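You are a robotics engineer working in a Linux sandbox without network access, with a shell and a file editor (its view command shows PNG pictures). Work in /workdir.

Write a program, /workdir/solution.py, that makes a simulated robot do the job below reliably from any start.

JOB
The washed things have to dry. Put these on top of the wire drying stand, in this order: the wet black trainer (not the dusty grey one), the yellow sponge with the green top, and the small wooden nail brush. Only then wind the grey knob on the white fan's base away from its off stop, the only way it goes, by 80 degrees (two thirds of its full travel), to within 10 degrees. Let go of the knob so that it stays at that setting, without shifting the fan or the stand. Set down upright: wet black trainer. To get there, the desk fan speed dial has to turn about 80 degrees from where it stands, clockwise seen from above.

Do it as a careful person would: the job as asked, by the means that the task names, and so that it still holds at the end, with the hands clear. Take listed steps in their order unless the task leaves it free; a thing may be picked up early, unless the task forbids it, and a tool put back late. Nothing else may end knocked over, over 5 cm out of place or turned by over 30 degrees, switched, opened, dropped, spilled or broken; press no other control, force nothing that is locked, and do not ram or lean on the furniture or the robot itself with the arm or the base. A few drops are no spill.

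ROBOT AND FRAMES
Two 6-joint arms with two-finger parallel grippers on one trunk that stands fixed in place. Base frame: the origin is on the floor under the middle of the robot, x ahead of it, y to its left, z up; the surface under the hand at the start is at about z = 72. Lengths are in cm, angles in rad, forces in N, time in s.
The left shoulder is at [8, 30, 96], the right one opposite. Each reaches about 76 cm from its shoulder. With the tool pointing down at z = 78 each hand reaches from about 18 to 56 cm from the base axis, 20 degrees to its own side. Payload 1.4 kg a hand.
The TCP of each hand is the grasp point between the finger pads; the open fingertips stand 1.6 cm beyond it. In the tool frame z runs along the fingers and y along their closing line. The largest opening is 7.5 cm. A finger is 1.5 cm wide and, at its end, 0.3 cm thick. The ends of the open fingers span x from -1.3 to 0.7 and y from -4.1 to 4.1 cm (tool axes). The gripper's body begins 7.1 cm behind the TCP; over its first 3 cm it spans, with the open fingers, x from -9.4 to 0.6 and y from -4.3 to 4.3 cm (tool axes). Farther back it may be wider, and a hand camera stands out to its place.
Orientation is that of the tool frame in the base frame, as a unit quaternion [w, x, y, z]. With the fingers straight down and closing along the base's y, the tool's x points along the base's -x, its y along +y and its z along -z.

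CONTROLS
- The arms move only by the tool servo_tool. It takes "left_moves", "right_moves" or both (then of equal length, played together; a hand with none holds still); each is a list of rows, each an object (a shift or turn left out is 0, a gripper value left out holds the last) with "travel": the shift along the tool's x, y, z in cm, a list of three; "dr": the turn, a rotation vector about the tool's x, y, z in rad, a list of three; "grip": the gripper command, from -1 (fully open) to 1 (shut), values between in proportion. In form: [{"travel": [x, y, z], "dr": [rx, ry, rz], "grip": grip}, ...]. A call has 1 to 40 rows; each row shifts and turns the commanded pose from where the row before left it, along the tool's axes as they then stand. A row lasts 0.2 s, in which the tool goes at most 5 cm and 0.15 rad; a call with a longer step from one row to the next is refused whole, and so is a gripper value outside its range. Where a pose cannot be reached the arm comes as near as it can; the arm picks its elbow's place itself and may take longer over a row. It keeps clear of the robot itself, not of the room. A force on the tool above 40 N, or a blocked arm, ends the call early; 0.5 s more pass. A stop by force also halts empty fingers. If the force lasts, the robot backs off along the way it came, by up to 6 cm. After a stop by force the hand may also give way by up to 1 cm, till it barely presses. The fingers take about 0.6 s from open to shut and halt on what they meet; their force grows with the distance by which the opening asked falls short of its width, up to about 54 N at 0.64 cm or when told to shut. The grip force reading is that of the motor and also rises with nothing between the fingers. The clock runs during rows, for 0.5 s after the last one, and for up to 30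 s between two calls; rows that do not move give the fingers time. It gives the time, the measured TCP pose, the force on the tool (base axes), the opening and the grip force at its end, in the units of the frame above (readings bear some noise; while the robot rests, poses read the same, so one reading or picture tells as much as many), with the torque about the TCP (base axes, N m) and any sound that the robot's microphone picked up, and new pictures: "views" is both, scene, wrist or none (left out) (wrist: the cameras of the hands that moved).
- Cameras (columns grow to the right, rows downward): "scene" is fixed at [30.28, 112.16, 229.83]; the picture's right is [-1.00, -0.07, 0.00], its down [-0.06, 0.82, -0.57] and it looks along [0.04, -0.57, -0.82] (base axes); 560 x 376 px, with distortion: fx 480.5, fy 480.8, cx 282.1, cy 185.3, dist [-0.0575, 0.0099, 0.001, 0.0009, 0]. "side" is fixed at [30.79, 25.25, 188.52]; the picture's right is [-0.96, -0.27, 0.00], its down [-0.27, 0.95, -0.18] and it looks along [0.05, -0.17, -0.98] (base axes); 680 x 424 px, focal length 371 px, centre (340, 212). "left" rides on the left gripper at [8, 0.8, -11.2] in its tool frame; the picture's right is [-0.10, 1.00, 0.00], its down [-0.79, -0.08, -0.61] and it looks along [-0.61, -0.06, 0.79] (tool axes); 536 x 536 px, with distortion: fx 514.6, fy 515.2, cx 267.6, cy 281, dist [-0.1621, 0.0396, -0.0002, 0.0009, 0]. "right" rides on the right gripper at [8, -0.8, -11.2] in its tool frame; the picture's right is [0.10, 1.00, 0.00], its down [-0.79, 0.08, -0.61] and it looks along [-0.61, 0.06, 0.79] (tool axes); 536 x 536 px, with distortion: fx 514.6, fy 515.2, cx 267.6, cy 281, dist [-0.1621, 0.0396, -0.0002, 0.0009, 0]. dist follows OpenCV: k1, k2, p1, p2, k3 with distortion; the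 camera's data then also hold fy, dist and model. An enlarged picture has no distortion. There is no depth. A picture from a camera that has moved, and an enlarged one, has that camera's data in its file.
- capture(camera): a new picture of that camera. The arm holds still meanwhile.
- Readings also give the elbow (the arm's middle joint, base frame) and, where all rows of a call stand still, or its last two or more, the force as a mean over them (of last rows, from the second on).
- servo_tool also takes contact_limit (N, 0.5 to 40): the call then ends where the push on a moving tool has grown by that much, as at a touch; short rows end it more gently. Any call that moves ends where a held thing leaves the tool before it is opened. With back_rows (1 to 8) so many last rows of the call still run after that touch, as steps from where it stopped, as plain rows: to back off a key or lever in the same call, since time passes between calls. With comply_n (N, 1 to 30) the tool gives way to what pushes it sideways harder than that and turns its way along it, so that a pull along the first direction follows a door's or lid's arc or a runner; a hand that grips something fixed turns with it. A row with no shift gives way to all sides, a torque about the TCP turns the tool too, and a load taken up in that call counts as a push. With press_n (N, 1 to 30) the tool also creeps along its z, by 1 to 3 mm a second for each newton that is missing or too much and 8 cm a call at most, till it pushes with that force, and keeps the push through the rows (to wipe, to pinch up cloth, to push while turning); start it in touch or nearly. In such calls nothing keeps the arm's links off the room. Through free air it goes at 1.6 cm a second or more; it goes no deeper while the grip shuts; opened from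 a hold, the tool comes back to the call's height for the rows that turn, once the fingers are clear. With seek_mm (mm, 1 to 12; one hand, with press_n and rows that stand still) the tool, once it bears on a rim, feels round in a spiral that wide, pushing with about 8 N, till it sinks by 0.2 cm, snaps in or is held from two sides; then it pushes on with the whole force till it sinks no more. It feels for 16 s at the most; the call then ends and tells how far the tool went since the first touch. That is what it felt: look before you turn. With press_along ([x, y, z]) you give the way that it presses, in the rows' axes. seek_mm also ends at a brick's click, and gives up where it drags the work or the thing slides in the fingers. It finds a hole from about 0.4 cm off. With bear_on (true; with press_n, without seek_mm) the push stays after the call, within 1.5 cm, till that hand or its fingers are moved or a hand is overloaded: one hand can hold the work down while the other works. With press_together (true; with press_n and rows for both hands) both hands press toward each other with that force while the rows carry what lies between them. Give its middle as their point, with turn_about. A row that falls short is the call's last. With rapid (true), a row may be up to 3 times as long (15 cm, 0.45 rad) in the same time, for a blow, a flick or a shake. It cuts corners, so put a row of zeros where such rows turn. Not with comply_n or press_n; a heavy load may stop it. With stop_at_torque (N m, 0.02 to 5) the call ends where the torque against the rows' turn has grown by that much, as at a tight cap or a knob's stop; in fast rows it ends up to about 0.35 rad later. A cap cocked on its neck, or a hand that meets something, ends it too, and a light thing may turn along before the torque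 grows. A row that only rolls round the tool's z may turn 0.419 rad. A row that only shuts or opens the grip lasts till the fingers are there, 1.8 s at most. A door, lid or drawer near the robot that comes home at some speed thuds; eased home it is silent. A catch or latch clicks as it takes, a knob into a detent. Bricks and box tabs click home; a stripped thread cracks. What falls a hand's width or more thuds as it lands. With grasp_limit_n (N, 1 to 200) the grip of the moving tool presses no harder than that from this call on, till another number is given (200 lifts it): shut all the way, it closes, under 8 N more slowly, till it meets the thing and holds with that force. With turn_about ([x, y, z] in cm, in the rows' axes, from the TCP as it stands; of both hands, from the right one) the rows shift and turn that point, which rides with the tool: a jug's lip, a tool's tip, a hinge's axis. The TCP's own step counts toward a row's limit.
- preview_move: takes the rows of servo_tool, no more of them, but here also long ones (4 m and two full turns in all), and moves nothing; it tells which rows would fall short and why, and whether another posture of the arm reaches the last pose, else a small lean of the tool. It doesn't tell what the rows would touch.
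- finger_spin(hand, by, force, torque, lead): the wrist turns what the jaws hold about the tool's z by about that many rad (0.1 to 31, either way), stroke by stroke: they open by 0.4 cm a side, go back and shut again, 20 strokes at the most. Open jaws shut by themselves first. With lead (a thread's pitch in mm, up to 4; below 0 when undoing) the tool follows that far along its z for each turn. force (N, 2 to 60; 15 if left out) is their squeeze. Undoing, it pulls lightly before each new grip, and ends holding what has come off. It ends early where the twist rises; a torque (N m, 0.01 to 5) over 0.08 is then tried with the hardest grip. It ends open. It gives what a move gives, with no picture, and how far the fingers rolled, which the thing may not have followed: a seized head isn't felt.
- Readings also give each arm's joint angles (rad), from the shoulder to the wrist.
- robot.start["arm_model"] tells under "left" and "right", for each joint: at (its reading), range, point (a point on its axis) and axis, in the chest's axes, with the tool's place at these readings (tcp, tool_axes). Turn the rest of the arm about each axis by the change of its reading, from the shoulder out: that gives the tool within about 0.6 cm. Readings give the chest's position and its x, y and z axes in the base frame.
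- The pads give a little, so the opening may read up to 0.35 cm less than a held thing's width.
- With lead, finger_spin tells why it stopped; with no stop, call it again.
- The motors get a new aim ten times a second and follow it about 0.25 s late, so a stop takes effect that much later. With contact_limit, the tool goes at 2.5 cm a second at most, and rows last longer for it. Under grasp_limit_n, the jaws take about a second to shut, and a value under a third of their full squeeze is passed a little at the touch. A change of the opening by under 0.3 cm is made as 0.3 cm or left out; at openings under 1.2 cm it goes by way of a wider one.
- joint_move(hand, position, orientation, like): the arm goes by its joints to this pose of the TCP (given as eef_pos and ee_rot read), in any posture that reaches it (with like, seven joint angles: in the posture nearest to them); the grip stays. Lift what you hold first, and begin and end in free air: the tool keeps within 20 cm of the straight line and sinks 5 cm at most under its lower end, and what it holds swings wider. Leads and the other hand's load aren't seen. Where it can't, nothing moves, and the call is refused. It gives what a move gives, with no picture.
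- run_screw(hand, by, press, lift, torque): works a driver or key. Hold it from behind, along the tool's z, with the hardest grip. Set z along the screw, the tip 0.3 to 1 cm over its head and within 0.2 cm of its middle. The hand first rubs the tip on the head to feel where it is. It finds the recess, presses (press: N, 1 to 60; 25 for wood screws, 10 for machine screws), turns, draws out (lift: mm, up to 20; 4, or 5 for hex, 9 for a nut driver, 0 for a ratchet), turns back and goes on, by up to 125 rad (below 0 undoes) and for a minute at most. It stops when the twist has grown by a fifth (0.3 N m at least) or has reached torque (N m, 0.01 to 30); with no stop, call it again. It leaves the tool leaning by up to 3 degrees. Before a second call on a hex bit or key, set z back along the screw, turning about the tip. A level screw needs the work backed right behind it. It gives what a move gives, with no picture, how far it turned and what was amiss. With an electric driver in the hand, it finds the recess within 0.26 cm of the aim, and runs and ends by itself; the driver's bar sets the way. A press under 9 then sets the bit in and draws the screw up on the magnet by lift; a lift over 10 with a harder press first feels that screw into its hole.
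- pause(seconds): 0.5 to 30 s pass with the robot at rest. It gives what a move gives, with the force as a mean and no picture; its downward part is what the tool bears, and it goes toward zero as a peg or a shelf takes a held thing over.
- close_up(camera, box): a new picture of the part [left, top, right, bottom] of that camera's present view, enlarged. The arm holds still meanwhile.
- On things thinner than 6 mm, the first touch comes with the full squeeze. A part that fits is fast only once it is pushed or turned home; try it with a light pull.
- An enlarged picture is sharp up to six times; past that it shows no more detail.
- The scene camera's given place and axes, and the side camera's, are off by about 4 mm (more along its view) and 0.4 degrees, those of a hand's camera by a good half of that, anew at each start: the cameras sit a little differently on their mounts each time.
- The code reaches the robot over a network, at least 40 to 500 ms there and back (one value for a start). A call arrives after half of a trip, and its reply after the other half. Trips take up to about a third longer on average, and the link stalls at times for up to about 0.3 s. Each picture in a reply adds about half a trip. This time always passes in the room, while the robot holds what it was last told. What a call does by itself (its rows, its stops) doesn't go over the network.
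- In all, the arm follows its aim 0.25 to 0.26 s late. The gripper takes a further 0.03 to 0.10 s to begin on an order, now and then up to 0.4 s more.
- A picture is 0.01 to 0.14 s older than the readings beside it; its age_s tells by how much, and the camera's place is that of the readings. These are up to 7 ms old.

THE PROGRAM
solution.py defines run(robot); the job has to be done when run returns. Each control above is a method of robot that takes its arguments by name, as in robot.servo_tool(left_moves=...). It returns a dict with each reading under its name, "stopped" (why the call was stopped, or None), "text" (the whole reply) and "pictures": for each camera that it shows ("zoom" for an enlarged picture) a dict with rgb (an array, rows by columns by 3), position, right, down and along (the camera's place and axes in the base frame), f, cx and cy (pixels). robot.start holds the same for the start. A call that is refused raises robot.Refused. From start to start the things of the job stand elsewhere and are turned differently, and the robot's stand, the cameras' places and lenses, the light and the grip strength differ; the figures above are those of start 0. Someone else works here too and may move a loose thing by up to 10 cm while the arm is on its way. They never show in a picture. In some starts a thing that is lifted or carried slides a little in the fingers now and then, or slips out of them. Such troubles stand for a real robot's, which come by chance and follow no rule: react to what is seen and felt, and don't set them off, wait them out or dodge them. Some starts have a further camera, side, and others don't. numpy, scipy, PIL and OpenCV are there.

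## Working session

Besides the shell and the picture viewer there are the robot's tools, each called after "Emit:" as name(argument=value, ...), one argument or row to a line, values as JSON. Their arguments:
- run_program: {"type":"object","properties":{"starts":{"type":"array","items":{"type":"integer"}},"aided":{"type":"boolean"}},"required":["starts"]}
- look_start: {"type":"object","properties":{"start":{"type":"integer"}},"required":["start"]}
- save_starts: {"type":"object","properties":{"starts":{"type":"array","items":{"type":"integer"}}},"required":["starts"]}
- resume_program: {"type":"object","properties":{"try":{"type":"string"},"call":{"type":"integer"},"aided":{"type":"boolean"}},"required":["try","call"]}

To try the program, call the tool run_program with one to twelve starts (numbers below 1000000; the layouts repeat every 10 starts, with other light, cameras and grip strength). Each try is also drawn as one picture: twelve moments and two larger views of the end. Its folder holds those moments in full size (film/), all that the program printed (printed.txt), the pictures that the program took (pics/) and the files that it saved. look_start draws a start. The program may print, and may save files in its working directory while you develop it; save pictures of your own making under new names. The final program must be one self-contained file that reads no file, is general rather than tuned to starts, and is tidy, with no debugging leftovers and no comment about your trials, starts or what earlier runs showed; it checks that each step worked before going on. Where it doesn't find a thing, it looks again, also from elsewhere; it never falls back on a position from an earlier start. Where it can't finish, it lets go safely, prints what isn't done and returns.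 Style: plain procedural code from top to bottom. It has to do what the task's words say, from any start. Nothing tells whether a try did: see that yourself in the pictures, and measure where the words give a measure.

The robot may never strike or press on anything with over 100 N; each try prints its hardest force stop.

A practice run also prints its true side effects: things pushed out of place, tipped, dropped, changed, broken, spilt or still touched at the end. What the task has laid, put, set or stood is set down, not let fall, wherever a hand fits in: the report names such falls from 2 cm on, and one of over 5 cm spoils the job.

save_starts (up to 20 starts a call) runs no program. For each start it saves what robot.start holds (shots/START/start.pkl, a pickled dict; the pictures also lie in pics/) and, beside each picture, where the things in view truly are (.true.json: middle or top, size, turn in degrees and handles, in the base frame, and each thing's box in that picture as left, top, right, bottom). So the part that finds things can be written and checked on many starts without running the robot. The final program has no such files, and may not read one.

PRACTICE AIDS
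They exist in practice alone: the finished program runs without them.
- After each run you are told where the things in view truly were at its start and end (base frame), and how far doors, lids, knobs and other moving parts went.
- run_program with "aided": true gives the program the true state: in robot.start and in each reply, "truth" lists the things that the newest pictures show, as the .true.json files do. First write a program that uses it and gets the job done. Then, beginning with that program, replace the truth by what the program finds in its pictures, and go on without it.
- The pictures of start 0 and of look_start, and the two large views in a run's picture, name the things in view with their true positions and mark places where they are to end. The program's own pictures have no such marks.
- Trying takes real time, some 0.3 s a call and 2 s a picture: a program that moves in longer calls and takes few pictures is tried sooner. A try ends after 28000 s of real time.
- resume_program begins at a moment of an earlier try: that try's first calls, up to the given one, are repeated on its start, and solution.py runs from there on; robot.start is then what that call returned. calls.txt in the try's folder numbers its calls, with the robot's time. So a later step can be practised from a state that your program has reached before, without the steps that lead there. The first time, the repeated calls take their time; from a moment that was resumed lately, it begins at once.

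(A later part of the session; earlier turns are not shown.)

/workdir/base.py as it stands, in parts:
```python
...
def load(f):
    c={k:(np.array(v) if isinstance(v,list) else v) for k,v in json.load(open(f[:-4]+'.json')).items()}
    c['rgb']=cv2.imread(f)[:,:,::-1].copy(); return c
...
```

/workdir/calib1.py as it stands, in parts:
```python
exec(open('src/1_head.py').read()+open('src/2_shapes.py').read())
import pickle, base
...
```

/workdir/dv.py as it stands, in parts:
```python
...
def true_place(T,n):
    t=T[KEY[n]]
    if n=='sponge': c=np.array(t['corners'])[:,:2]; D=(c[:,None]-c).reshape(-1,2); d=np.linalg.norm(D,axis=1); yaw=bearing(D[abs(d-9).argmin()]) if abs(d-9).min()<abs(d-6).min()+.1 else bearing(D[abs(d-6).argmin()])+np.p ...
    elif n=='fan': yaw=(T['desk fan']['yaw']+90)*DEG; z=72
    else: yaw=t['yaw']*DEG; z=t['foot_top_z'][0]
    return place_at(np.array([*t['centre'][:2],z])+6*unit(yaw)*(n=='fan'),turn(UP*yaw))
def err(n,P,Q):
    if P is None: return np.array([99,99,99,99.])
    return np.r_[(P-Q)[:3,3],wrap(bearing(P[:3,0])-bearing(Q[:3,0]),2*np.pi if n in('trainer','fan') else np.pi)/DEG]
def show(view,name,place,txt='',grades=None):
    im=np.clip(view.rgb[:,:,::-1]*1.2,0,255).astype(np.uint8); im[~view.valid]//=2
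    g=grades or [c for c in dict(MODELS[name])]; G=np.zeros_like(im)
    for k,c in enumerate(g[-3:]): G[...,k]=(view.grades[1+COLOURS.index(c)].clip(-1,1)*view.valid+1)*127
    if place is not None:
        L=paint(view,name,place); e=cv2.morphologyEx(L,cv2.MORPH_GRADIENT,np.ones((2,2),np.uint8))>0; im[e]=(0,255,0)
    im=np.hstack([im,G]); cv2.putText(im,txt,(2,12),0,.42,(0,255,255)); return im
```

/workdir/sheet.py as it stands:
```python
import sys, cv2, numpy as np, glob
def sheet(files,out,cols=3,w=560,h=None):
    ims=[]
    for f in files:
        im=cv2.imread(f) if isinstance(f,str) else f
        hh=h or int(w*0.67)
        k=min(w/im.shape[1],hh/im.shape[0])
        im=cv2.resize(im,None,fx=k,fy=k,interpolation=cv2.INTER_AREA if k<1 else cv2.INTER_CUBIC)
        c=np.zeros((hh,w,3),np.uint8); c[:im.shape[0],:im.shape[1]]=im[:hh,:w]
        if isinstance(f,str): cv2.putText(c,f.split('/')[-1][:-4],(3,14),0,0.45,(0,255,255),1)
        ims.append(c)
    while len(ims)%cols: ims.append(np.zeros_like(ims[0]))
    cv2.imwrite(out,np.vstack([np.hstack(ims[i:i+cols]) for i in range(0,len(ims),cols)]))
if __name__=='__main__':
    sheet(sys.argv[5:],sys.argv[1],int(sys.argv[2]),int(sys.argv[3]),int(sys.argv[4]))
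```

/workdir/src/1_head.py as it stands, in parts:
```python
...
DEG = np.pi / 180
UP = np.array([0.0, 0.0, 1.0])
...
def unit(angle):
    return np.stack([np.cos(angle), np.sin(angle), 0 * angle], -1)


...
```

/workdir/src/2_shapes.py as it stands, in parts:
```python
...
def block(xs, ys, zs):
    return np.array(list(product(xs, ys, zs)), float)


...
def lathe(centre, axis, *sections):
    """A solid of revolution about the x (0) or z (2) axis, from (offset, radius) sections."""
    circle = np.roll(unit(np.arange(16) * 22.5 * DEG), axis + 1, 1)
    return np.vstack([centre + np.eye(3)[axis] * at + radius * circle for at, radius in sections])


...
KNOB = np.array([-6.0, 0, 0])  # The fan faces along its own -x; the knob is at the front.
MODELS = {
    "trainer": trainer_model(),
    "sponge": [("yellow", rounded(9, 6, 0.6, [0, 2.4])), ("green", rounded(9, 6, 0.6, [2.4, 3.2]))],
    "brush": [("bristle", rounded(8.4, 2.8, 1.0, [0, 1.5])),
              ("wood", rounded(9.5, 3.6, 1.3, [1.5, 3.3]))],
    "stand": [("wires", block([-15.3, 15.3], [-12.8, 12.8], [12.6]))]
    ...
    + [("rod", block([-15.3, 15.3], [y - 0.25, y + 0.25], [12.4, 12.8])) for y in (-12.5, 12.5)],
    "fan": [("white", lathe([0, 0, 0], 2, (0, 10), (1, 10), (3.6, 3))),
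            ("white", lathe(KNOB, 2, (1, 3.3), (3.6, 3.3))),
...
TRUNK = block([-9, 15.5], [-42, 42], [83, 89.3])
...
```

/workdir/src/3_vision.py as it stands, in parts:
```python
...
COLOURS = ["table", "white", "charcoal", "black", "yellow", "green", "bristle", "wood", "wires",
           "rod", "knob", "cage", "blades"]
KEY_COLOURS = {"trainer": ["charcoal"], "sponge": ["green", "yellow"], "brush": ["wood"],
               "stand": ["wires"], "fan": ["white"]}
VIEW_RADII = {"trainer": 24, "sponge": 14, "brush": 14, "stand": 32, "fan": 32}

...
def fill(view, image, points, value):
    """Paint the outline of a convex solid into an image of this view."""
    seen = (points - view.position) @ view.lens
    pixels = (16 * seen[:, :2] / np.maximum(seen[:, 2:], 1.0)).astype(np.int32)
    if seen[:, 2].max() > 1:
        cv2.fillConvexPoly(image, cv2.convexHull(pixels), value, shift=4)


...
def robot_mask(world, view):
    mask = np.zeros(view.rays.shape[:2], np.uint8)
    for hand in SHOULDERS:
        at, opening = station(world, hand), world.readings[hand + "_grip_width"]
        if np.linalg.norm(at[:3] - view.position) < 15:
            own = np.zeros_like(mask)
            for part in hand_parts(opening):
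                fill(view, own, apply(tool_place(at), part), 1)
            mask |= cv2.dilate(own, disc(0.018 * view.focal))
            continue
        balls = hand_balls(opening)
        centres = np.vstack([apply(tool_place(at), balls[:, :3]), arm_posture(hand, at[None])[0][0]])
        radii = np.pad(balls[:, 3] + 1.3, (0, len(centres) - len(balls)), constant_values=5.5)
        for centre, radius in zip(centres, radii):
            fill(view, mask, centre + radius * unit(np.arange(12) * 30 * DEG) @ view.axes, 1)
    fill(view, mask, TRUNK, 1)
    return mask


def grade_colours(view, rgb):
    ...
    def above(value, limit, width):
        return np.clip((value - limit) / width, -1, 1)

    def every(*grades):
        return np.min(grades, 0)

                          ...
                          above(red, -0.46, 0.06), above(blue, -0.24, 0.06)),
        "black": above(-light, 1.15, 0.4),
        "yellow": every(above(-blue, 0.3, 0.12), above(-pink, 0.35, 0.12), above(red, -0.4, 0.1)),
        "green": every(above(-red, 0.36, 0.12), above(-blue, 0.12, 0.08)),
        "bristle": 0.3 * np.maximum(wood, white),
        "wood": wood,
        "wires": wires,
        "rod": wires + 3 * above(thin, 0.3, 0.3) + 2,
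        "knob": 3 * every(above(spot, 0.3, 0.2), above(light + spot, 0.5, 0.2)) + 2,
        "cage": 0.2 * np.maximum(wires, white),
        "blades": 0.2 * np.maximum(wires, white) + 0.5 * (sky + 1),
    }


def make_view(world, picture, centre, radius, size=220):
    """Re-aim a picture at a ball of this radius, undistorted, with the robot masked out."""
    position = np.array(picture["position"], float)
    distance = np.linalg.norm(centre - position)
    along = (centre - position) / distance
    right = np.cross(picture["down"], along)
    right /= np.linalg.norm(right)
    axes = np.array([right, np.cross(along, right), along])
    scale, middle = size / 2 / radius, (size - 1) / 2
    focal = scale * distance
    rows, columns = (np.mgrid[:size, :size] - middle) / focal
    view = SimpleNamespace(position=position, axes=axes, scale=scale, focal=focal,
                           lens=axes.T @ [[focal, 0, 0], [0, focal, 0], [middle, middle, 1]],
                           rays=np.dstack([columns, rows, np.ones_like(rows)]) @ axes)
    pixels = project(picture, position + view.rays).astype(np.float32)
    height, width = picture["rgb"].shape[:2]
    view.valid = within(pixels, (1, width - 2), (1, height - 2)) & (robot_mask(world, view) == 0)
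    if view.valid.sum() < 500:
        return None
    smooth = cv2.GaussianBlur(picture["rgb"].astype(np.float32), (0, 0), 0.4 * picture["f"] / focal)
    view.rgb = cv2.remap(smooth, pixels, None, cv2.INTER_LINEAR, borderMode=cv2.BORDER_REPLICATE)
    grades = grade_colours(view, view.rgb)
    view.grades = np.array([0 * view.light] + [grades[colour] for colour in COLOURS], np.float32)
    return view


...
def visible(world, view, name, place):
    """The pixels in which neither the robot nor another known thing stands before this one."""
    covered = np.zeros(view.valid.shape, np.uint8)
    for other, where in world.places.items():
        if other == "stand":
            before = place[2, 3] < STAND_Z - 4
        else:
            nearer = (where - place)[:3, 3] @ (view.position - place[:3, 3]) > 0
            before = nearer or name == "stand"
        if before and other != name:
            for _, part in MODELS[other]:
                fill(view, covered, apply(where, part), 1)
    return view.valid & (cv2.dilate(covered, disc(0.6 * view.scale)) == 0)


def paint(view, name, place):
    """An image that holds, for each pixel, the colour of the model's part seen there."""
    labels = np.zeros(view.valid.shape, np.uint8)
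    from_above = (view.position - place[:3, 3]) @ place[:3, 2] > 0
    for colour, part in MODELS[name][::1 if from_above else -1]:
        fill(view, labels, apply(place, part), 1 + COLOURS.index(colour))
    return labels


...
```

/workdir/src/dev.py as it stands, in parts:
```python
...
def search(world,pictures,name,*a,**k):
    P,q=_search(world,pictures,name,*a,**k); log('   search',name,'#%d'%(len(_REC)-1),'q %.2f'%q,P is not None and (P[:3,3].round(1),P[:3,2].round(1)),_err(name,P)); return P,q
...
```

```bash
cd /workdir && cut -c1-190 runs/009_start1/log.txt | head -120; cat runs/009_start4/log.txt | cut -c1-200
```

```text
   2.6 l n10  21.3 33.0 100.1 9.9 0.2 15.3 w 7.51 gf 0.1 F [1.0, -2.1, 1.1]  
   5.3 r n10  21.4 -33.1 100.0 -9.9 -0.3 15.4 w 7.51 gf 0.0 F [2.5, 0.9, 3.0]  
   search fan #1 q 0.58 (array([ 65.9, -31.9,  72. ]), array([0., 0., 1.])) err [-0.1  0.1  0.  -3.8] tilt None
   search stand #1 q 0.91 (array([58. ,  3.5, 72. ]), array([0., 0., 1.])) err [-0.2 -0.2  0.   0.9] tilt 0
   search trainer #1 q 0.70 (array([33.1, 32.5, 72. ]), array([0., 0., 1.])) err [0.1 0.1 0.  0.7] tilt 0
   search sponge #1 q 0.81 (array([ 34.4, -17. ,  72. ]), array([0., 0., 1.])) err [ 0.2 -0.   0.   0.5] tilt None
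   search brush #1 q 0.89 (array([38.5, 10.7, 72. ]), array([0., 0., 1.])) err [0.2 0.1 0.  0.8] tilt 0
== grip trainer ('left', '33.1 38.6 77.6 -65.3 -5.0 22.0', 6.0)
  13.3 l n1 grip -1.00 21.2 33.0 100.0 9.9 0.2 15.1 w 7.51 gf 0.0 F [1.0, -0.3, 1.6]  
   path 21.2 33.0 100.0 9.9 0.2 15.1 > 27.2 35.8 92.0 -27.7 -2.4 18.6 > 33.1 38.6 85.6 -65.3 -5.0 22.0
      truth wet trainer [39.0, 32.2, 77.5] -61.0 0 
  16.7 l n13  32.9 38.7 85.5 -65.3 -4.6 21.7 w 7.51 gf 0.1 F [-1.5, -1.4, 1.2]  
  17.5 l n1  33.0 38.5 85.5 -65.4 -5.5 22.1 w 7.51 gf 0.0 F [-3.8, -2.1, -1.4]  
   fit trainer #2 q 0.75 [39.6 32.  72. ] yaw -57.8 up [0. 0. 1.] moved 8.0 err [ 0.6 -0.2  0.   3.2] tilt 0
  18.6 l n1  33.1 38.5 85.6 -65.4 -5.5 22.1 w 7.51 gf 0.2 F [2.2, 1.1, -0.5]  
   path 27.0 35.8 92.0 -27.7 -2.7 18.6 > 21.0 33.0 100.0 10.0 0.0 15.0 > 21.0 33.0 100.0 10.0 0.0 15.0
  21.9 l n13  21.1 33.0 99.9 9.8 -0.8 14.5 w 7.51 gf 0.0 F [-1.0, 1.8, -2.3]  
   search trainer #4 q 0.75 (array([39.3, 32.2, 72. ]), array([0., 0., 1.])) err [0.3 0.  0.  1.9] tilt 0
== grip trainer ('left', '38.7 38.2 77.6 -59.1 -5.0 22.0', 6.0)
  27.5 l n1 grip -1.00 21.1 33.0 99.9 9.8 -0.8 14.5 w 7.51 gf 0.2 F [0.2, -0.3, -1.7]  
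   path 21.1 33.0 99.9 9.8 -0.8 14.5 > 25.9 33.6 95.9 -7.4 -2.9 18.2 > 38.7 38.2 85.6 -59.1 -5.0 22.0
  30.8 l n12  38.5 38.4 86.2 -58.6 -3.9 21.3 w 7.51 gf 0.0 F [-5.1, -3.1, -0.5]  
  31.6 l n1  38.6 38.2 85.5 -59.1 -5.3 21.8 w 7.51 gf 0.1 F [-2.4, 0.2, -1.5]  
   fit trainer #5 q 0.71 [39.6 31.7 72. ] yaw -59.1 up [0. 0. 1.] moved 0.6 err [ 0.6 -0.5  0.   1.9] tilt 0
  34.1 l n4  39.3 38.0 82.0 -59.3 -4.4 22.1 w 7.51 gf 0.0 F [-0.2, 0.0, 0.7]  
  35.0 l n1  38.9 37.7 81.5 -58.9 -5.0 22.2 w 7.51 gf 0.1 F [1.1, 1.0, 1.2]  
   fit trainer #6 q 0.68 [39.5 31.4 72. ] yaw -59.1 up [0. 0. 1.] moved 0.3 err [ 0.5 -0.8  0.   1.9] tilt 0
  36.1 l n1  38.8 37.3 81.4 -59.1 -5.4 22.0 w 7.51 gf 0.1 F [-2.6, -0.2, 1.6]  
  37.5 l n1 grip -0.17 38.8 37.3 81.4 -59.1 -5.3 22.1 w 4.4 gf 0.1 F [1.3, 0.2, 0.7]  
  39.6 l n4  39.0 37.2 77.9 -59.2 -4.7 22.2 w 4.4 gf 0.0 F [-0.9, 0.8, 2.0]  
  40.5 l n1  38.9 37.3 77.7 -59.1 -4.8 22.2 w 4.4 gf 0.0 F [3.6, 0.6, 0.0]  
   fit trainer #7 q 0.61 [39.5 31.2 72. ] yaw -59.1 up [0. 0. 1.] moved 0.2 err [ 0.5 -1.   0.   1.9] tilt 0
      truth wet trainer [39.2, 31.5, 78.5] -55.0 17 
  41.9 l n1 grip 1.00 38.7 37.2 77.8 -58.8 -5.6 22.5 w 1.19 gf 55.1 F [-0.3, -0.5, 4.5]  
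      truth wet trainer [38.7, 31.6, 81.5] -55.0 18 
  43.6 l n5  38.1 37.2 81.1 -59.0 -6.5 21.2 w 1.19 gf 54.9 F [-0.3, 0.3, -4.8]  
      truth wet trainer [39.2, 31.8, 83.1] -55.0 17 
  44.6 l n2  38.6 37.4 82.8 -58.9 -5.4 21.6 w 1.19 gf 54.5 F [-0.5, 0.3, -5.2]  
== spot trainer 53.8 15.3 91.3 -27.1 -0.0 21.6 2.6
   path 42.6 43.4 90.3 -41.7 -5.4 21.6 > 48.2 30.3 96.3 -34.4 -2.7 21.6 > 53.8 15.3 95.3 -27.1 0.0 21.6
      truth wet trainer [56.5, 12.0, 95.4] -24.0 9 
  50.5 l n23  53.5 15.7 96.2 -27.0 -0.1 21.5 w 1.19 gf 54.7 F [-9.7, 2.6, -5.9]  
      truth wet trainer [56.6, 11.9, 95.0] -24.0 9 
  51.5 l n2  53.7 15.5 95.9 -27.0 -0.1 21.5 w 1.19 gf 55.6 F [2.2, -1.3, -1.0]  
      truth wet trainer [56.7, 11.8, 94.3] -24.0 9 
  52.4 l n1  53.7 15.3 95.2 -26.9 0.0 21.3 w 1.19 gf 55.3 F [-4.7, 1.7, -2.4]  
   fit stand #11 q 0.82 [58.1  3.5 72. ] yaw 88.4 up [0. 0. 1.] moved 0.4 err [-0.1 -0.2  0.   1.4] tilt 0
      truth wet trainer [56.1, 12.0, 93.4] -24.0 10 
  54.1 l n14  53.1 15.6 94.3 -26.9 -0.1 19.2 w 1.19 gf 55.2 F [-4.3, 1.5, -3.4] STOP ommanded pose now lies on the row's line, as far along as the tool got 
      truth wet trainer [55.4, 11.7, 90.3] -25.0 0 
  55.1 l n1 grip -0.17 53.3 15.6 94.5 -26.9 0.1 19.6 w 4.4 gf 0.1 F [-2.6, 1.4, -2.5]  
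  56.7 l n6  56.6 14.6 101.2 -26.9 1.6 29.0 w 4.4 gf 0.0 F [-2.8, 1.3, -2.6]  
   fit trainer #12 q 0.70 [55.6 10.1 85.1] yaw -45.6 up [-0.06 -0.08  1.  ] moved 6.6 err [  0.2  -1.6   0.3 -20.6] tilt 0
   path 43.9 20.1 101.2 -15.9 1.1 24.8 > 31.7 27.5 101.2 -1.1 0.5 19.2 > 21.0 33.0 100.0 10.0 0.0 15.0
  60.8 l n15  20.0 33.0 104.5 8.1 3.1 9.4 w 4.4 gf 0.1 F [2.1, -0.3, 3.2]  
  62.4 l n5  20.5 32.9 100.0 9.9 0.5 14.0 w 4.4 gf 0.0 F [2.2, 1.0, 4.1]  
   fit trainer #14 q 0.76 [55.4 12.  85.1] yaw -25.2 up [-0.03 -0.09  1.  ] moved 2.8 err [-0.   0.3  0.3 -0.2] tilt 0
== grip sponge ('right', '34.4 -17.0 74.3 8.8 0.0 42.0', 4.9)
  66.4 r n1 grip -1.00 21.3 -33.1 100.0 -9.9 -0.3 15.1 w 7.51 gf 0.1 F [0.3, 0.2, 0.0]  
   path 21.3 -33.1 100.0 -9.9 -0.3 15.1 > 34.4 -21.0 88.0 0.2 0.0 30.5 > 34.4 -17.0 82.3 8.8 0.0 42.0
  69.8 r n12  34.6 -17.0 82.6 8.7 0.6 42.4 w 7.51 gf 0.1 F [0.0, 0.6, 2.9]  
  70.7 r n1  34.5 -17.0 82.4 8.9 0.0 42.1 w 7.51 gf 0.0 F [2.2, 0.7, 1.0]  
   fit sponge #15 q 0.91 [ 35.4 -16.8  72. ] yaw -172.8 up [0. 0. 1.] moved 1.1 err [ 1.2  0.2  0.  -1.1] tilt None
  73.3 r n5  35.2 -16.8 78.2 7.9 -0.2 41.8 w 7.51 gf 0.0 F [-0.2, 0.9, 2.8]  
   fit sponge #16 q 0.82 [ 35.  -16.9  72. ] yaw -170.6 up [0. 0. 1.] moved 0.5 err [0.8 0.1 0.  1.1] tilt None
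  74.4 r n1  34.8 -17.1 77.9 8.8 -0.3 41.3 w 7.51 gf 0.0 F [1.4, 1.8, -1.9]  
  75.2 r n1  34.9 -17.0 78.1 9.1 -0.4 41.9 w 7.51 gf 0.0 F [1.1, 2.0, -2.1]  
  76.1 r n1 grip -1.00 34.9 -17.0 78.1 9.1 -0.4 41.9 w 7.51 gf 0.0 F [0.1, 1.1, -2.0]  
  78.3 r n4  35.1 -16.9 74.8 9.5 0.4 42.5 w 7.51 gf 0.0 F [-1.3, 0.7, 1.9]  
  79.2 r n1  35.0 -16.9 74.3 9.4 0.2 42.1 w 7.51 gf 0.2 F [-0.6, 0.1, 4.4]  
  81.2 r n6  34.7 -17.1 81.6 9.5 -0.0 41.4 w 7.51 gf 0.1 F [-0.1, -1.6, -3.4]  
   path 34.7 -21.1 86.0 1.0 -0.0 29.9 > 21.0 -33.0 100.0 -10.0 0.0 15.0 > 21.0 -33.0 100.0 -10.0 0.0 15.0
  84.5 r n12  21.3 -32.8 100.0 -10.3 -0.1 15.1 w 7.51 gf 0.1 F [0.7, 0.5, -2.6]  
   search sponge #19 q 0.81 (array([ 34.4, -17. ,  72. ]), array([0., 0., 1.])) err [ 0.2 -0.   0.   0.5] tilt None
== grip sponge ('right', '34.4 -17.0 74.3 8.8 0.0 42.0', 4.9)
  89.0 r n1 grip -1.00 21.3 -32.9 100.0 -10.3 -0.1 15.2 w 7.51 gf 0.0 F [1.2, 1.5, -0.5]  
   path 21.3 -32.9 100.0 -10.3 -0.1 15.2 > 34.4 -21.0 88.0 0.2 0.0 36.3 > 34.4 -17.0 82.3 8.8 0.0 42.0
  92.3 r n12  34.6 -16.8 82.9 9.0 0.6 42.6 w 7.51 gf 0.0 F [2.4, 2.9, 0.5]  
  93.1 r n1  34.3 -16.9 82.3 8.9 0.2 41.9 w 7.51 gf 0.0 F [-0.5, 1.0, 2.5]  
   fit sponge #20 q 0.90 [ 35.5 -16.8  72. ] yaw -172.2 up [0. 0. 1.] moved 1.1 err [ 1.3  0.2  0.  -0.5] tilt None
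  95.7 r n5  35.4 -16.9 78.4 8.1 -0.3 42.0 w 7.51 gf 0.1 F [0.1, 0.0, 4.2]  
   fit sponge #21 q 0.83 [ 34.9 -16.9  72. ] yaw -171.7 up [0. 0. 1.] moved 0.6 err [ 0.7  0.1  0.  -0. ] tilt None
  96.8 r n1  34.9 -17.1 78.2 8.2 -0.3 41.8 w 7.51 gf 0.1 F [2.5, 1.8, -1.8]  
  97.6 r n1 grip -1.00 34.9 -17.1 78.1 8.2 -0.3 41.8 w 7.51 gf 0.1 F [0.0, 0.1, 0.7]  
  99.8 r n4  34.9 -16.9 74.3 8.4 -0.2 42.1 w 7.51 gf 0.1 F [0.3, -1.0, 4.1]  
 101.8 r n6  34.5 -17.1 81.8 8.4 -0.1 41.4 w 7.51 gf 0.0 F [-2.3, -3.1, -2.0]  
   path 34.5 -21.1 88.0 -0.2 -0.1 35.7 > 21.0 -33.0 100.0 -10.0 0.0 15.0 > 21.0 -33.0 100.0 -10.0 0.0 15.0
 105.2 r n12  21.0 -33.0 100.0 -10.6 0.0 15.3 w 7.51 gf 0.2 F [0.4, 1.4, -2.1]  
   search sponge #24 q 0.81 (array([ 34.4, -17. ,  72. ]), array([0., 0., 1.])) err [ 0.2 -0.   0.   0.5] tilt None
== grip sponge ('right', '34.4 -17.0 74.3 8.8 0.0 42.0', 4.9)
 110.6 r n1 grip -1.00 21.0 -33.0 100.0 -10.6 0.0 15.3 w 7.51 gf 0.1 F [0.8, 0.6, -1.1]  
   path 21.0 -33.0 100.0 -10.6 0.0 15.3 > 34.4 -21.0 88.0 0.2 0.0 30.5 > 34.4 -17.0 82.3 8.8 0.0 42.0
 113.9 r n12  34.8 -16.5 83.0 9.1 0.9 42.6 w 7.51 gf 0.1 F [-0.4, -0.2, 2.6]  
 114.8 r n1  34.2 -17.0 82.1 9.0 -0.4 41.8 w 7.51 gf 0.0 F [-1.9, -1.6, 1.6]  
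 115.6 r n1  34.3 -17.1 82.1 8.9 -0.2 41.8 w 7.51 gf 0.1 F [-1.7, 0.0, -0.5]  
   fit sponge #25 q 0.90 [ 35.5 -16.9  72. ] yaw -170.1 up [0. 0. 1.] moved 1.1 err [1.3 0.1 0.  1.6] tilt None
 118.1 r n4  35.5 -17.0 78.5 9.8 -0.1 42.4 w 7.51 gf 0.2 F [-1.6, 0.3, 1.2]  
   fit sponge #26 q 0.84 [ 34.9 -17.   72. ] yaw -172.2 up [0. 0. 1.] moved 0.7 err [ 0.7 -0.   0.  -0.5] tilt None
 119.3 r n1  35.2 -17.0 78.3 8.1 -0.0 42.2 w 7.51 gf 0.1 F [1.3, -1.0, -0.6]  
 120.1 r n1  34.7 -17.1 78.0 7.7 0.2 41.6 w 7.51 gf 0.0 F [1.5, 0.6, -2.0]  
 120.9 r n1  34.5 -17.2 78.0 7.6 -0.0 41.1 w 7.51 gf 0.0 F [0.2, -1.4, -2.4]  
 121.8 r n1  34.8 -17.1 78.2 7.6 -0.3 41.8 w 7.51 gf 0.1 F [-1.1, -2.5, -3.0]  
 122.6 r n1 grip -1.00 34.8 -17.1 78.3 7.7 -0.2 42.1 w 7.51 gf 0.1 F [-0.2, -1.0, -1.1]  
 124.8 r n5  35.3 -16.8 74.8 7.7 0.2 42.9 w 7.51 gf 0.0 F [-0.8, -1.3, 4.0]  
 125.7 r n1  35.1 -16.9 74.5 8.0 0.1 42.4 w 7.51 gf 0.1 F [1.3, 0.6, 2.8]  
 126.5 r n1  34.9 -17.0 74.4 7.7 0.2 42.1 w 7.51 gf 0.1 F [0.2, 0.5, 2.7]  
 128.6 r n6  34.4 -17.3 81.5 7.8 -0.2 40.9 w 7.51 gf 0.0 F [-0.6, -0.1, -3.6]  
   path 34.4 -21.3 88.0 -0.8 -0.2 35.2 > 21.0 -33.0 100.0 -10.0 0.0 15.0 > 21.0 -33.0 100.0 -10.0 0.0 15.0
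 131.9 r n12  20.9 -32.8 100.0 -10.4 -0.1 15.1 w 7.51 gf 0.1 F [0.8, 0.0, -2.1]  
   search sponge #29 q 0.81 (array([ 34.4, -17. ,  72. ]), array([0., 0., 1.])) err [ 0.2 -0.   0.   0.5] tilt None
== grip sponge ('right', '34.4 -17.0 74.3 8.8 0.0 42.0', 4.9)
 137.4 r n1 grip -1.00 20.9 -32.9 100.0 -10.4 -0.1 15.1 w 7.51 gf 0.1 F [0.7, -0.4, -2.0]  
   path 20.9 -32.9 100.0 -10.4 -0.1 15.1 > 34.4 -21.0 88.0 0.2 0.0 36.3 > 34.4 -17.0 82.3 8.8 0.0 42.0
 140.7 r n12  34.9 -16.7 83.1 8.8 0.7 42.8 w 7.51 gf 0.0 F [-0.9, 1.2, 3.9]  
 141.8 r n2  34.4 -17.1 82.2 9.1 -0.1 42.1 w 7.51 gf 0.1 F [0.3, 2.0, 2.4]  
   fit sponge #30 q 0.91 [ 35.4 -16.9  72. ] yaw -172.2 up [0. 0. 1.] moved 1.0 err [ 1.2  0.1  0.  -0.5] tilt None
 144.3 r n5  34.9 -17.1 78.0 8.3 -0.5 41.4 w 7.51 gf 0.0 F [-0.9, -1.1, 2.7]  
 145.1 r n1  35.3 -17.0 78.2 7.8 0.1 42.0 w 7.51 gf 0.0 F [-2.2, -1.7, 1.0]  
   fit sponge #31 q 0.82 [ 35.  -16.9  72. ] yaw -170.1 up [0. 0. 1.] moved 0.5 err [0.8 0.1 0.  1.6] tilt None
 146.3 r n1  35.2 -16.8 78.2 9.5 -0.1 42.1 w 7.51 gf 0.0 F [1.7, 1.7, 0.2]  
   2.7 l n10  21.4 33.0 100.2 10.1 0.2 15.6 w 7.49 gf 0.0 F [2.7, -2.0, 3.5]  
   5.6 r n10  21.2 -32.9 100.0 -10.0 -0.1 15.2 w 7.49 gf 0.0 F [1.1, 2.0, 0.0]  
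   search fan #1 q 0.60 (array([ 60.7, -37.1,  72. ]), array([0., 0., 1.])) err [-2.000e-01 -1.000e-01  0.000e+00  1.334e+02] tilt None
   search stand #1 q 0.87 (array([53.5, -0.3, 72. ]), array([0., 0., 1.])) err [0.1 0.1 0.  0.2] tilt 0
   search trainer #1 q 0.75 (array([31.9, 36.2, 72. ]), array([0., 0., 1.])) err [-0.8  0.1  0.  -2.4] tilt 0
   search sponge #1 q 0.72 (array([ 29. , -14.1,  72. ]), array([0., 0., 1.])) err [0.  0.  0.  0.7] tilt None
   search brush #1 q 0.69 (array([27.9,  9.1, 72. ]), array([0., 0., 1.])) err [ 0.  -0.1  0.   2.6] tilt 0
== grip trainer None
cpu 5.951944564
```

View /workdir/runs/009_start1/fits.jpg

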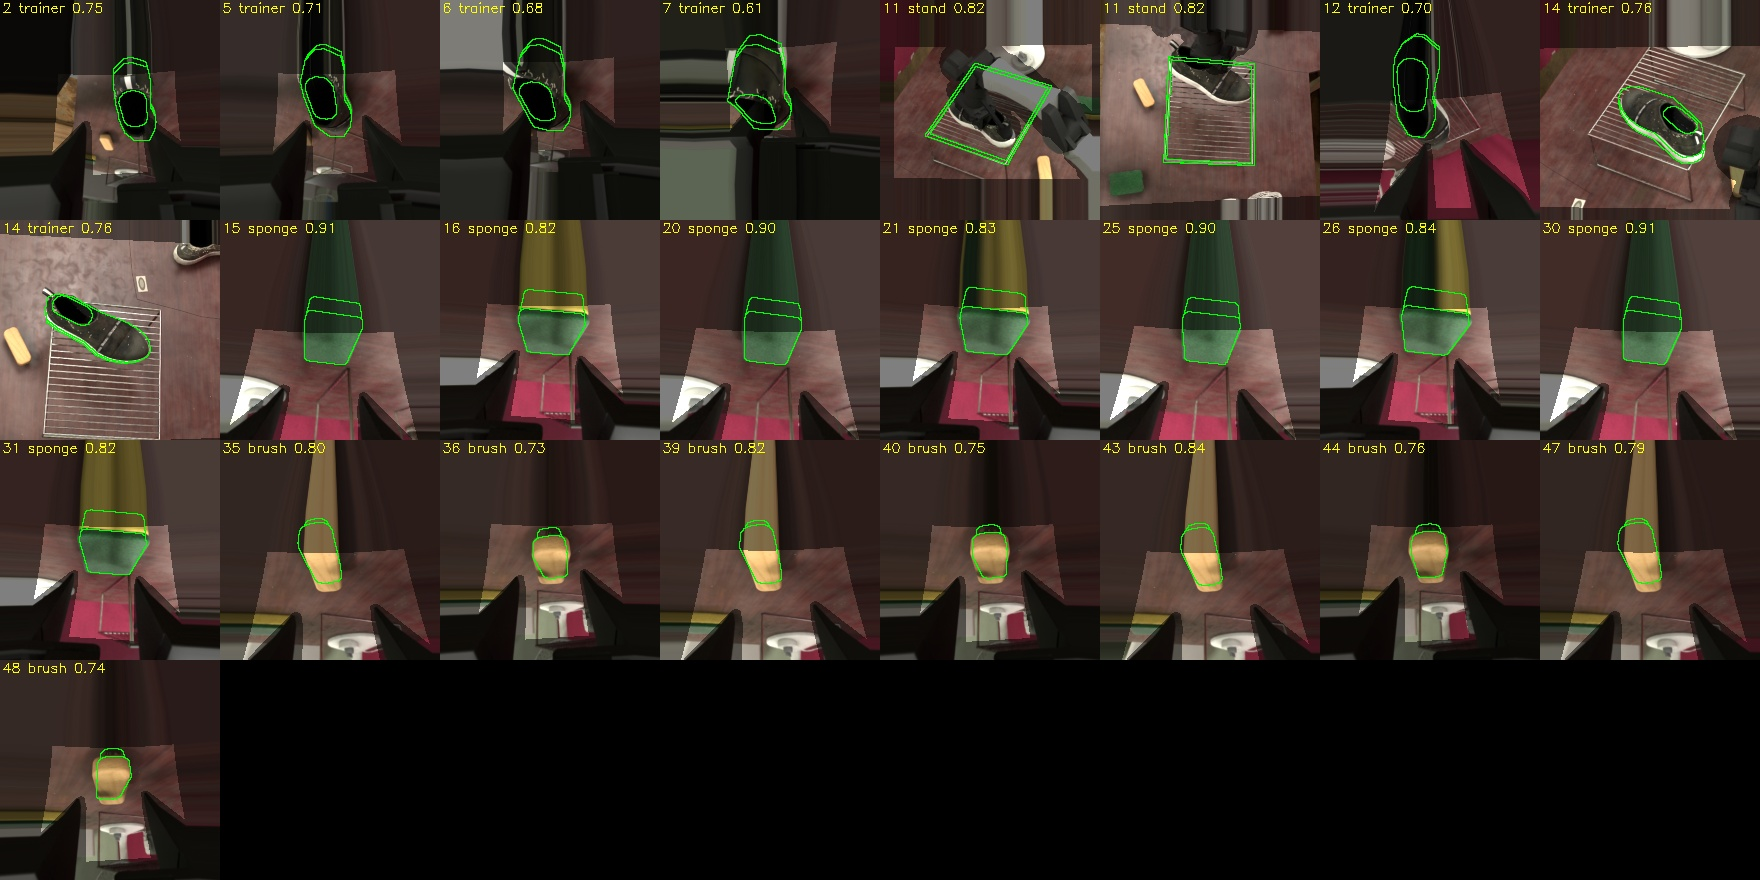

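```bash
cd /workdir && cat >> dv.py <<'E'
def records(run):
    R=pickle.load(open(glob.glob(f'runs/{run}*/rec.pkl')[0],'rb'))
    for e in R:
        e['pic']['rgb']=cv2.imdecode(e['pic']['jpg'],1); e['w']=SimpleNamespace(readings=e['r'],places=dict(e['places']),held=e['held'] and SimpleNamespace(**e['held']))
    return R
E
python3 - <<'E'
exec(open('dv.py').read())
R=records('009_start4'); w=R[0]['w']; Q=true_place(R[1]['T'],'fan'); P,q=search(w,[R[0]['pic'],R[1]['pic']],'fan'); print(err('fan',P,Q))
ims=[]
for e in R[:2]:
    v=make_view(w,e['pic'],Q[:3,3]+UP*15,32)
    ims+=[show(v,'fan',P,'',['blades','knob','white']),show(v,'fan',Q,'',['blades','knob','white'])]
    for X in(P,Q):
        L=paint(v,'fan',X); print({c:round(float((v.grades[1+COLOURS.index(c)]*v.valid)[L==1+COLOURS.index(c)].sum())) for c in dict(MODELS['fan'])})
sheet(ims,'v/a.png',4,440,220)
E
```

```text
[-1.19678594e-01 -8.84192814e-02  0.00000000e+00  1.33216899e+02]
{'white': 2894, 'knob': 72, 'cage': 178, 'blades': 1469}
{'white': 2324, 'knob': 309, 'cage': 293, 'blades': 1370}
{'white': 2829, 'knob': 0, 'cage': 72, 'blades': 927}
{'white': 1823, 'knob': 316, 'cage': 180, 'blades': 1205}
```

View /workdir/v/a.png

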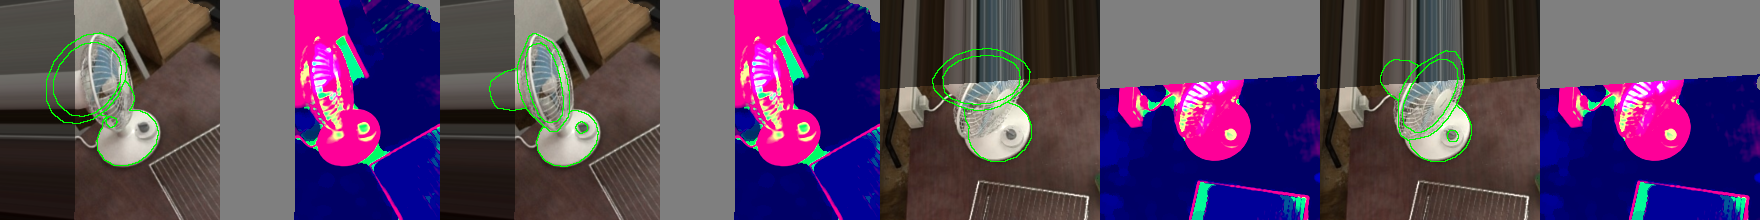

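```bash
cd /workdir && python3 - <<'E'
s=open('src/2_shapes.py').read()
a=s.index('    "fan": [("white"'); b=s.index("}\nCORNERS")
s=s[:a]+'''    "fan": [("casing", lathe([0, 0, 26.5], 0, (2, 5.5), (8, 5.3), (11.5, 4))),
            ("cage", lathe([0, 0, 26.5], 0, (-7.5, 5), (-6, 11), (-3.15, 13.4), (1.5, 8))),
            ("blades", lathe([0, 0, 26.5], 0, (-4.2, 10.5), (-2, 10.5))),
            ("white", lathe([0, 0, 0], 2, (0, 10), (1, 10), (3.6, 3))),
            ("white", lathe(KNOB, 2, (1, 3.3), (3.6, 3.3))),
            ("white", lathe([0.5, 0, 0], 2, (3, 2), (13, 2))),
            ("spot", lathe(KNOB, 2, (3.6, 1.55), (5.0, 1.4)))],
    "knob": [("grey", lathe([0, 0, 0], 2, (3.6, 1.55), (5.0, 1.42))),
             ("grey", block([-0.9, 2.0], [-0.42, 0.42], [5.0, 5.9]))],
'''+s[b:]
open('src/2_shapes.py','w').write(s)
s=open('src/3_vision.py').read()
s=s.replace('"rod", "knob", "cage", "blades"]','"rod", "casing", "cage", "blades", "spot", "grey"]')
a=s.index('        "knob": 3 *'); b=s.index("    }\n\n\ndef make_view")
s=s[:a]+'''        "casing": 0.3 * white,
        "cage": 0.1 * np.maximum(wires, white),
        "blades": 0.1 * np.maximum(wires, white) + 0.4 * (sky + 1),
        "spot": 4 * every(above(spot, 0.3, 0.2), above(light + spot, 0.5, 0.2)) + 3,
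        "grey": above(-light, -np.percentile(light[view.valid], [4, 55]).mean(), 0.15),
'''+s[b:]
s=s.replace('"fan": ["white"]}','"fan": ["white"], "knob": ["grey"]}').replace('"fan": 32}','"fan": 32, "knob": 4.5}')
s=s.replace('''    fill(view, mask, TRUNK, 1)
''','''    if ((TRUNK - view.position) @ view.axes[2]).min() > 10:
        fill(view, mask, TRUNK, 1)
''')
s=s.replace('''            fill(view, mask, centre + radius * unit(np.arange(12) * 30 * DEG) @ view.axes, 1)''','''            if (centre - view.position) @ view.axes[2] > 10:
                fill(view, mask, centre + radius * unit(np.arange(12) * 30 * DEG) @ view.axes, 1)''')
s=s.replace('''        if before and other != name:''','''        if before and other != name and (where[:3, 3] - view.position) @ view.axes[2] > 10:''')
s=s.replace('''    from_above = (view.position - place[:3, 3]) @ place[:3, 2] > 0''','''    from_above = (view.position - place[:3, 3]) @ place[:3, 2] > 0''')
open('src/3_vision.py','w').write(s)
s=open('t1.py').read().replace("'blades','knob','white'","'blades','spot','white'"); open('t1.py','w').write(s)
E
(python3 t1.py fan scene,side 0,40 > o1.txt 2>&1 ) & (python3 t1.py fan scene 0,40 > o2.txt 2>&1; python3 t1.py fan side 0,40 >> o2.txt); wait; cat o1.txt o2.txt
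```

```text
fan ok 38 / 40 mean [ 0.07 -0.18  0.   -2.06  0.52] sd [0.41 0.56 0.   4.05 0.05] qmin 0.4 3.7s
   5 [ 57.  107.1   0.  -95.7] 0.77
   39 [ 1.000e-01 -1.000e-01  0.000e+00  1.078e+02] 0.52
   24 [ 0.2 -0.6  0.  -1. ] 0.42
   16 [-0.3  0.5  0.   0.1] 0.4
fan ok 33 / 40 mean [-0.09 -0.47  0.   -5.29  0.5 ] sd [0.58 0.74 0.   2.04 0.04] qmin 0.37 1.2s
   11 [14.7 46.7  0.  63.3] 0.47
   31 [15.2  6.4  0.  82.5] 0.4
   23 [ 0.  -0.4  0.  99.3] 0.47
   22 [-0.4  1.   0.  49.4] 0.43
   16 [ -0.9  -4.1   0.  -12.4] 0.45
   32 [-1.5 -1.5  0.  -8.5] 0.46
   39 [-0.4 -2.1  0.  -6.1] 0.53
   6 [-0.5 -1.9  0.  -6.8] 0.37
fan ok 39 / 40 mean [ 0.19  0.06  0.   -0.09  0.62] sd [0.4  0.53 0.   3.79 0.13] qmin 0.39 1.4s
   15 [-20.   52.7   0.  107.8] 0.32
   35 [1.1 0.7 0.  7. ] 0.4
   28 [0.2 0.2 0.  5.9] 0.4
   24 [0.5 0.3 0.  2.9] 0.39
```

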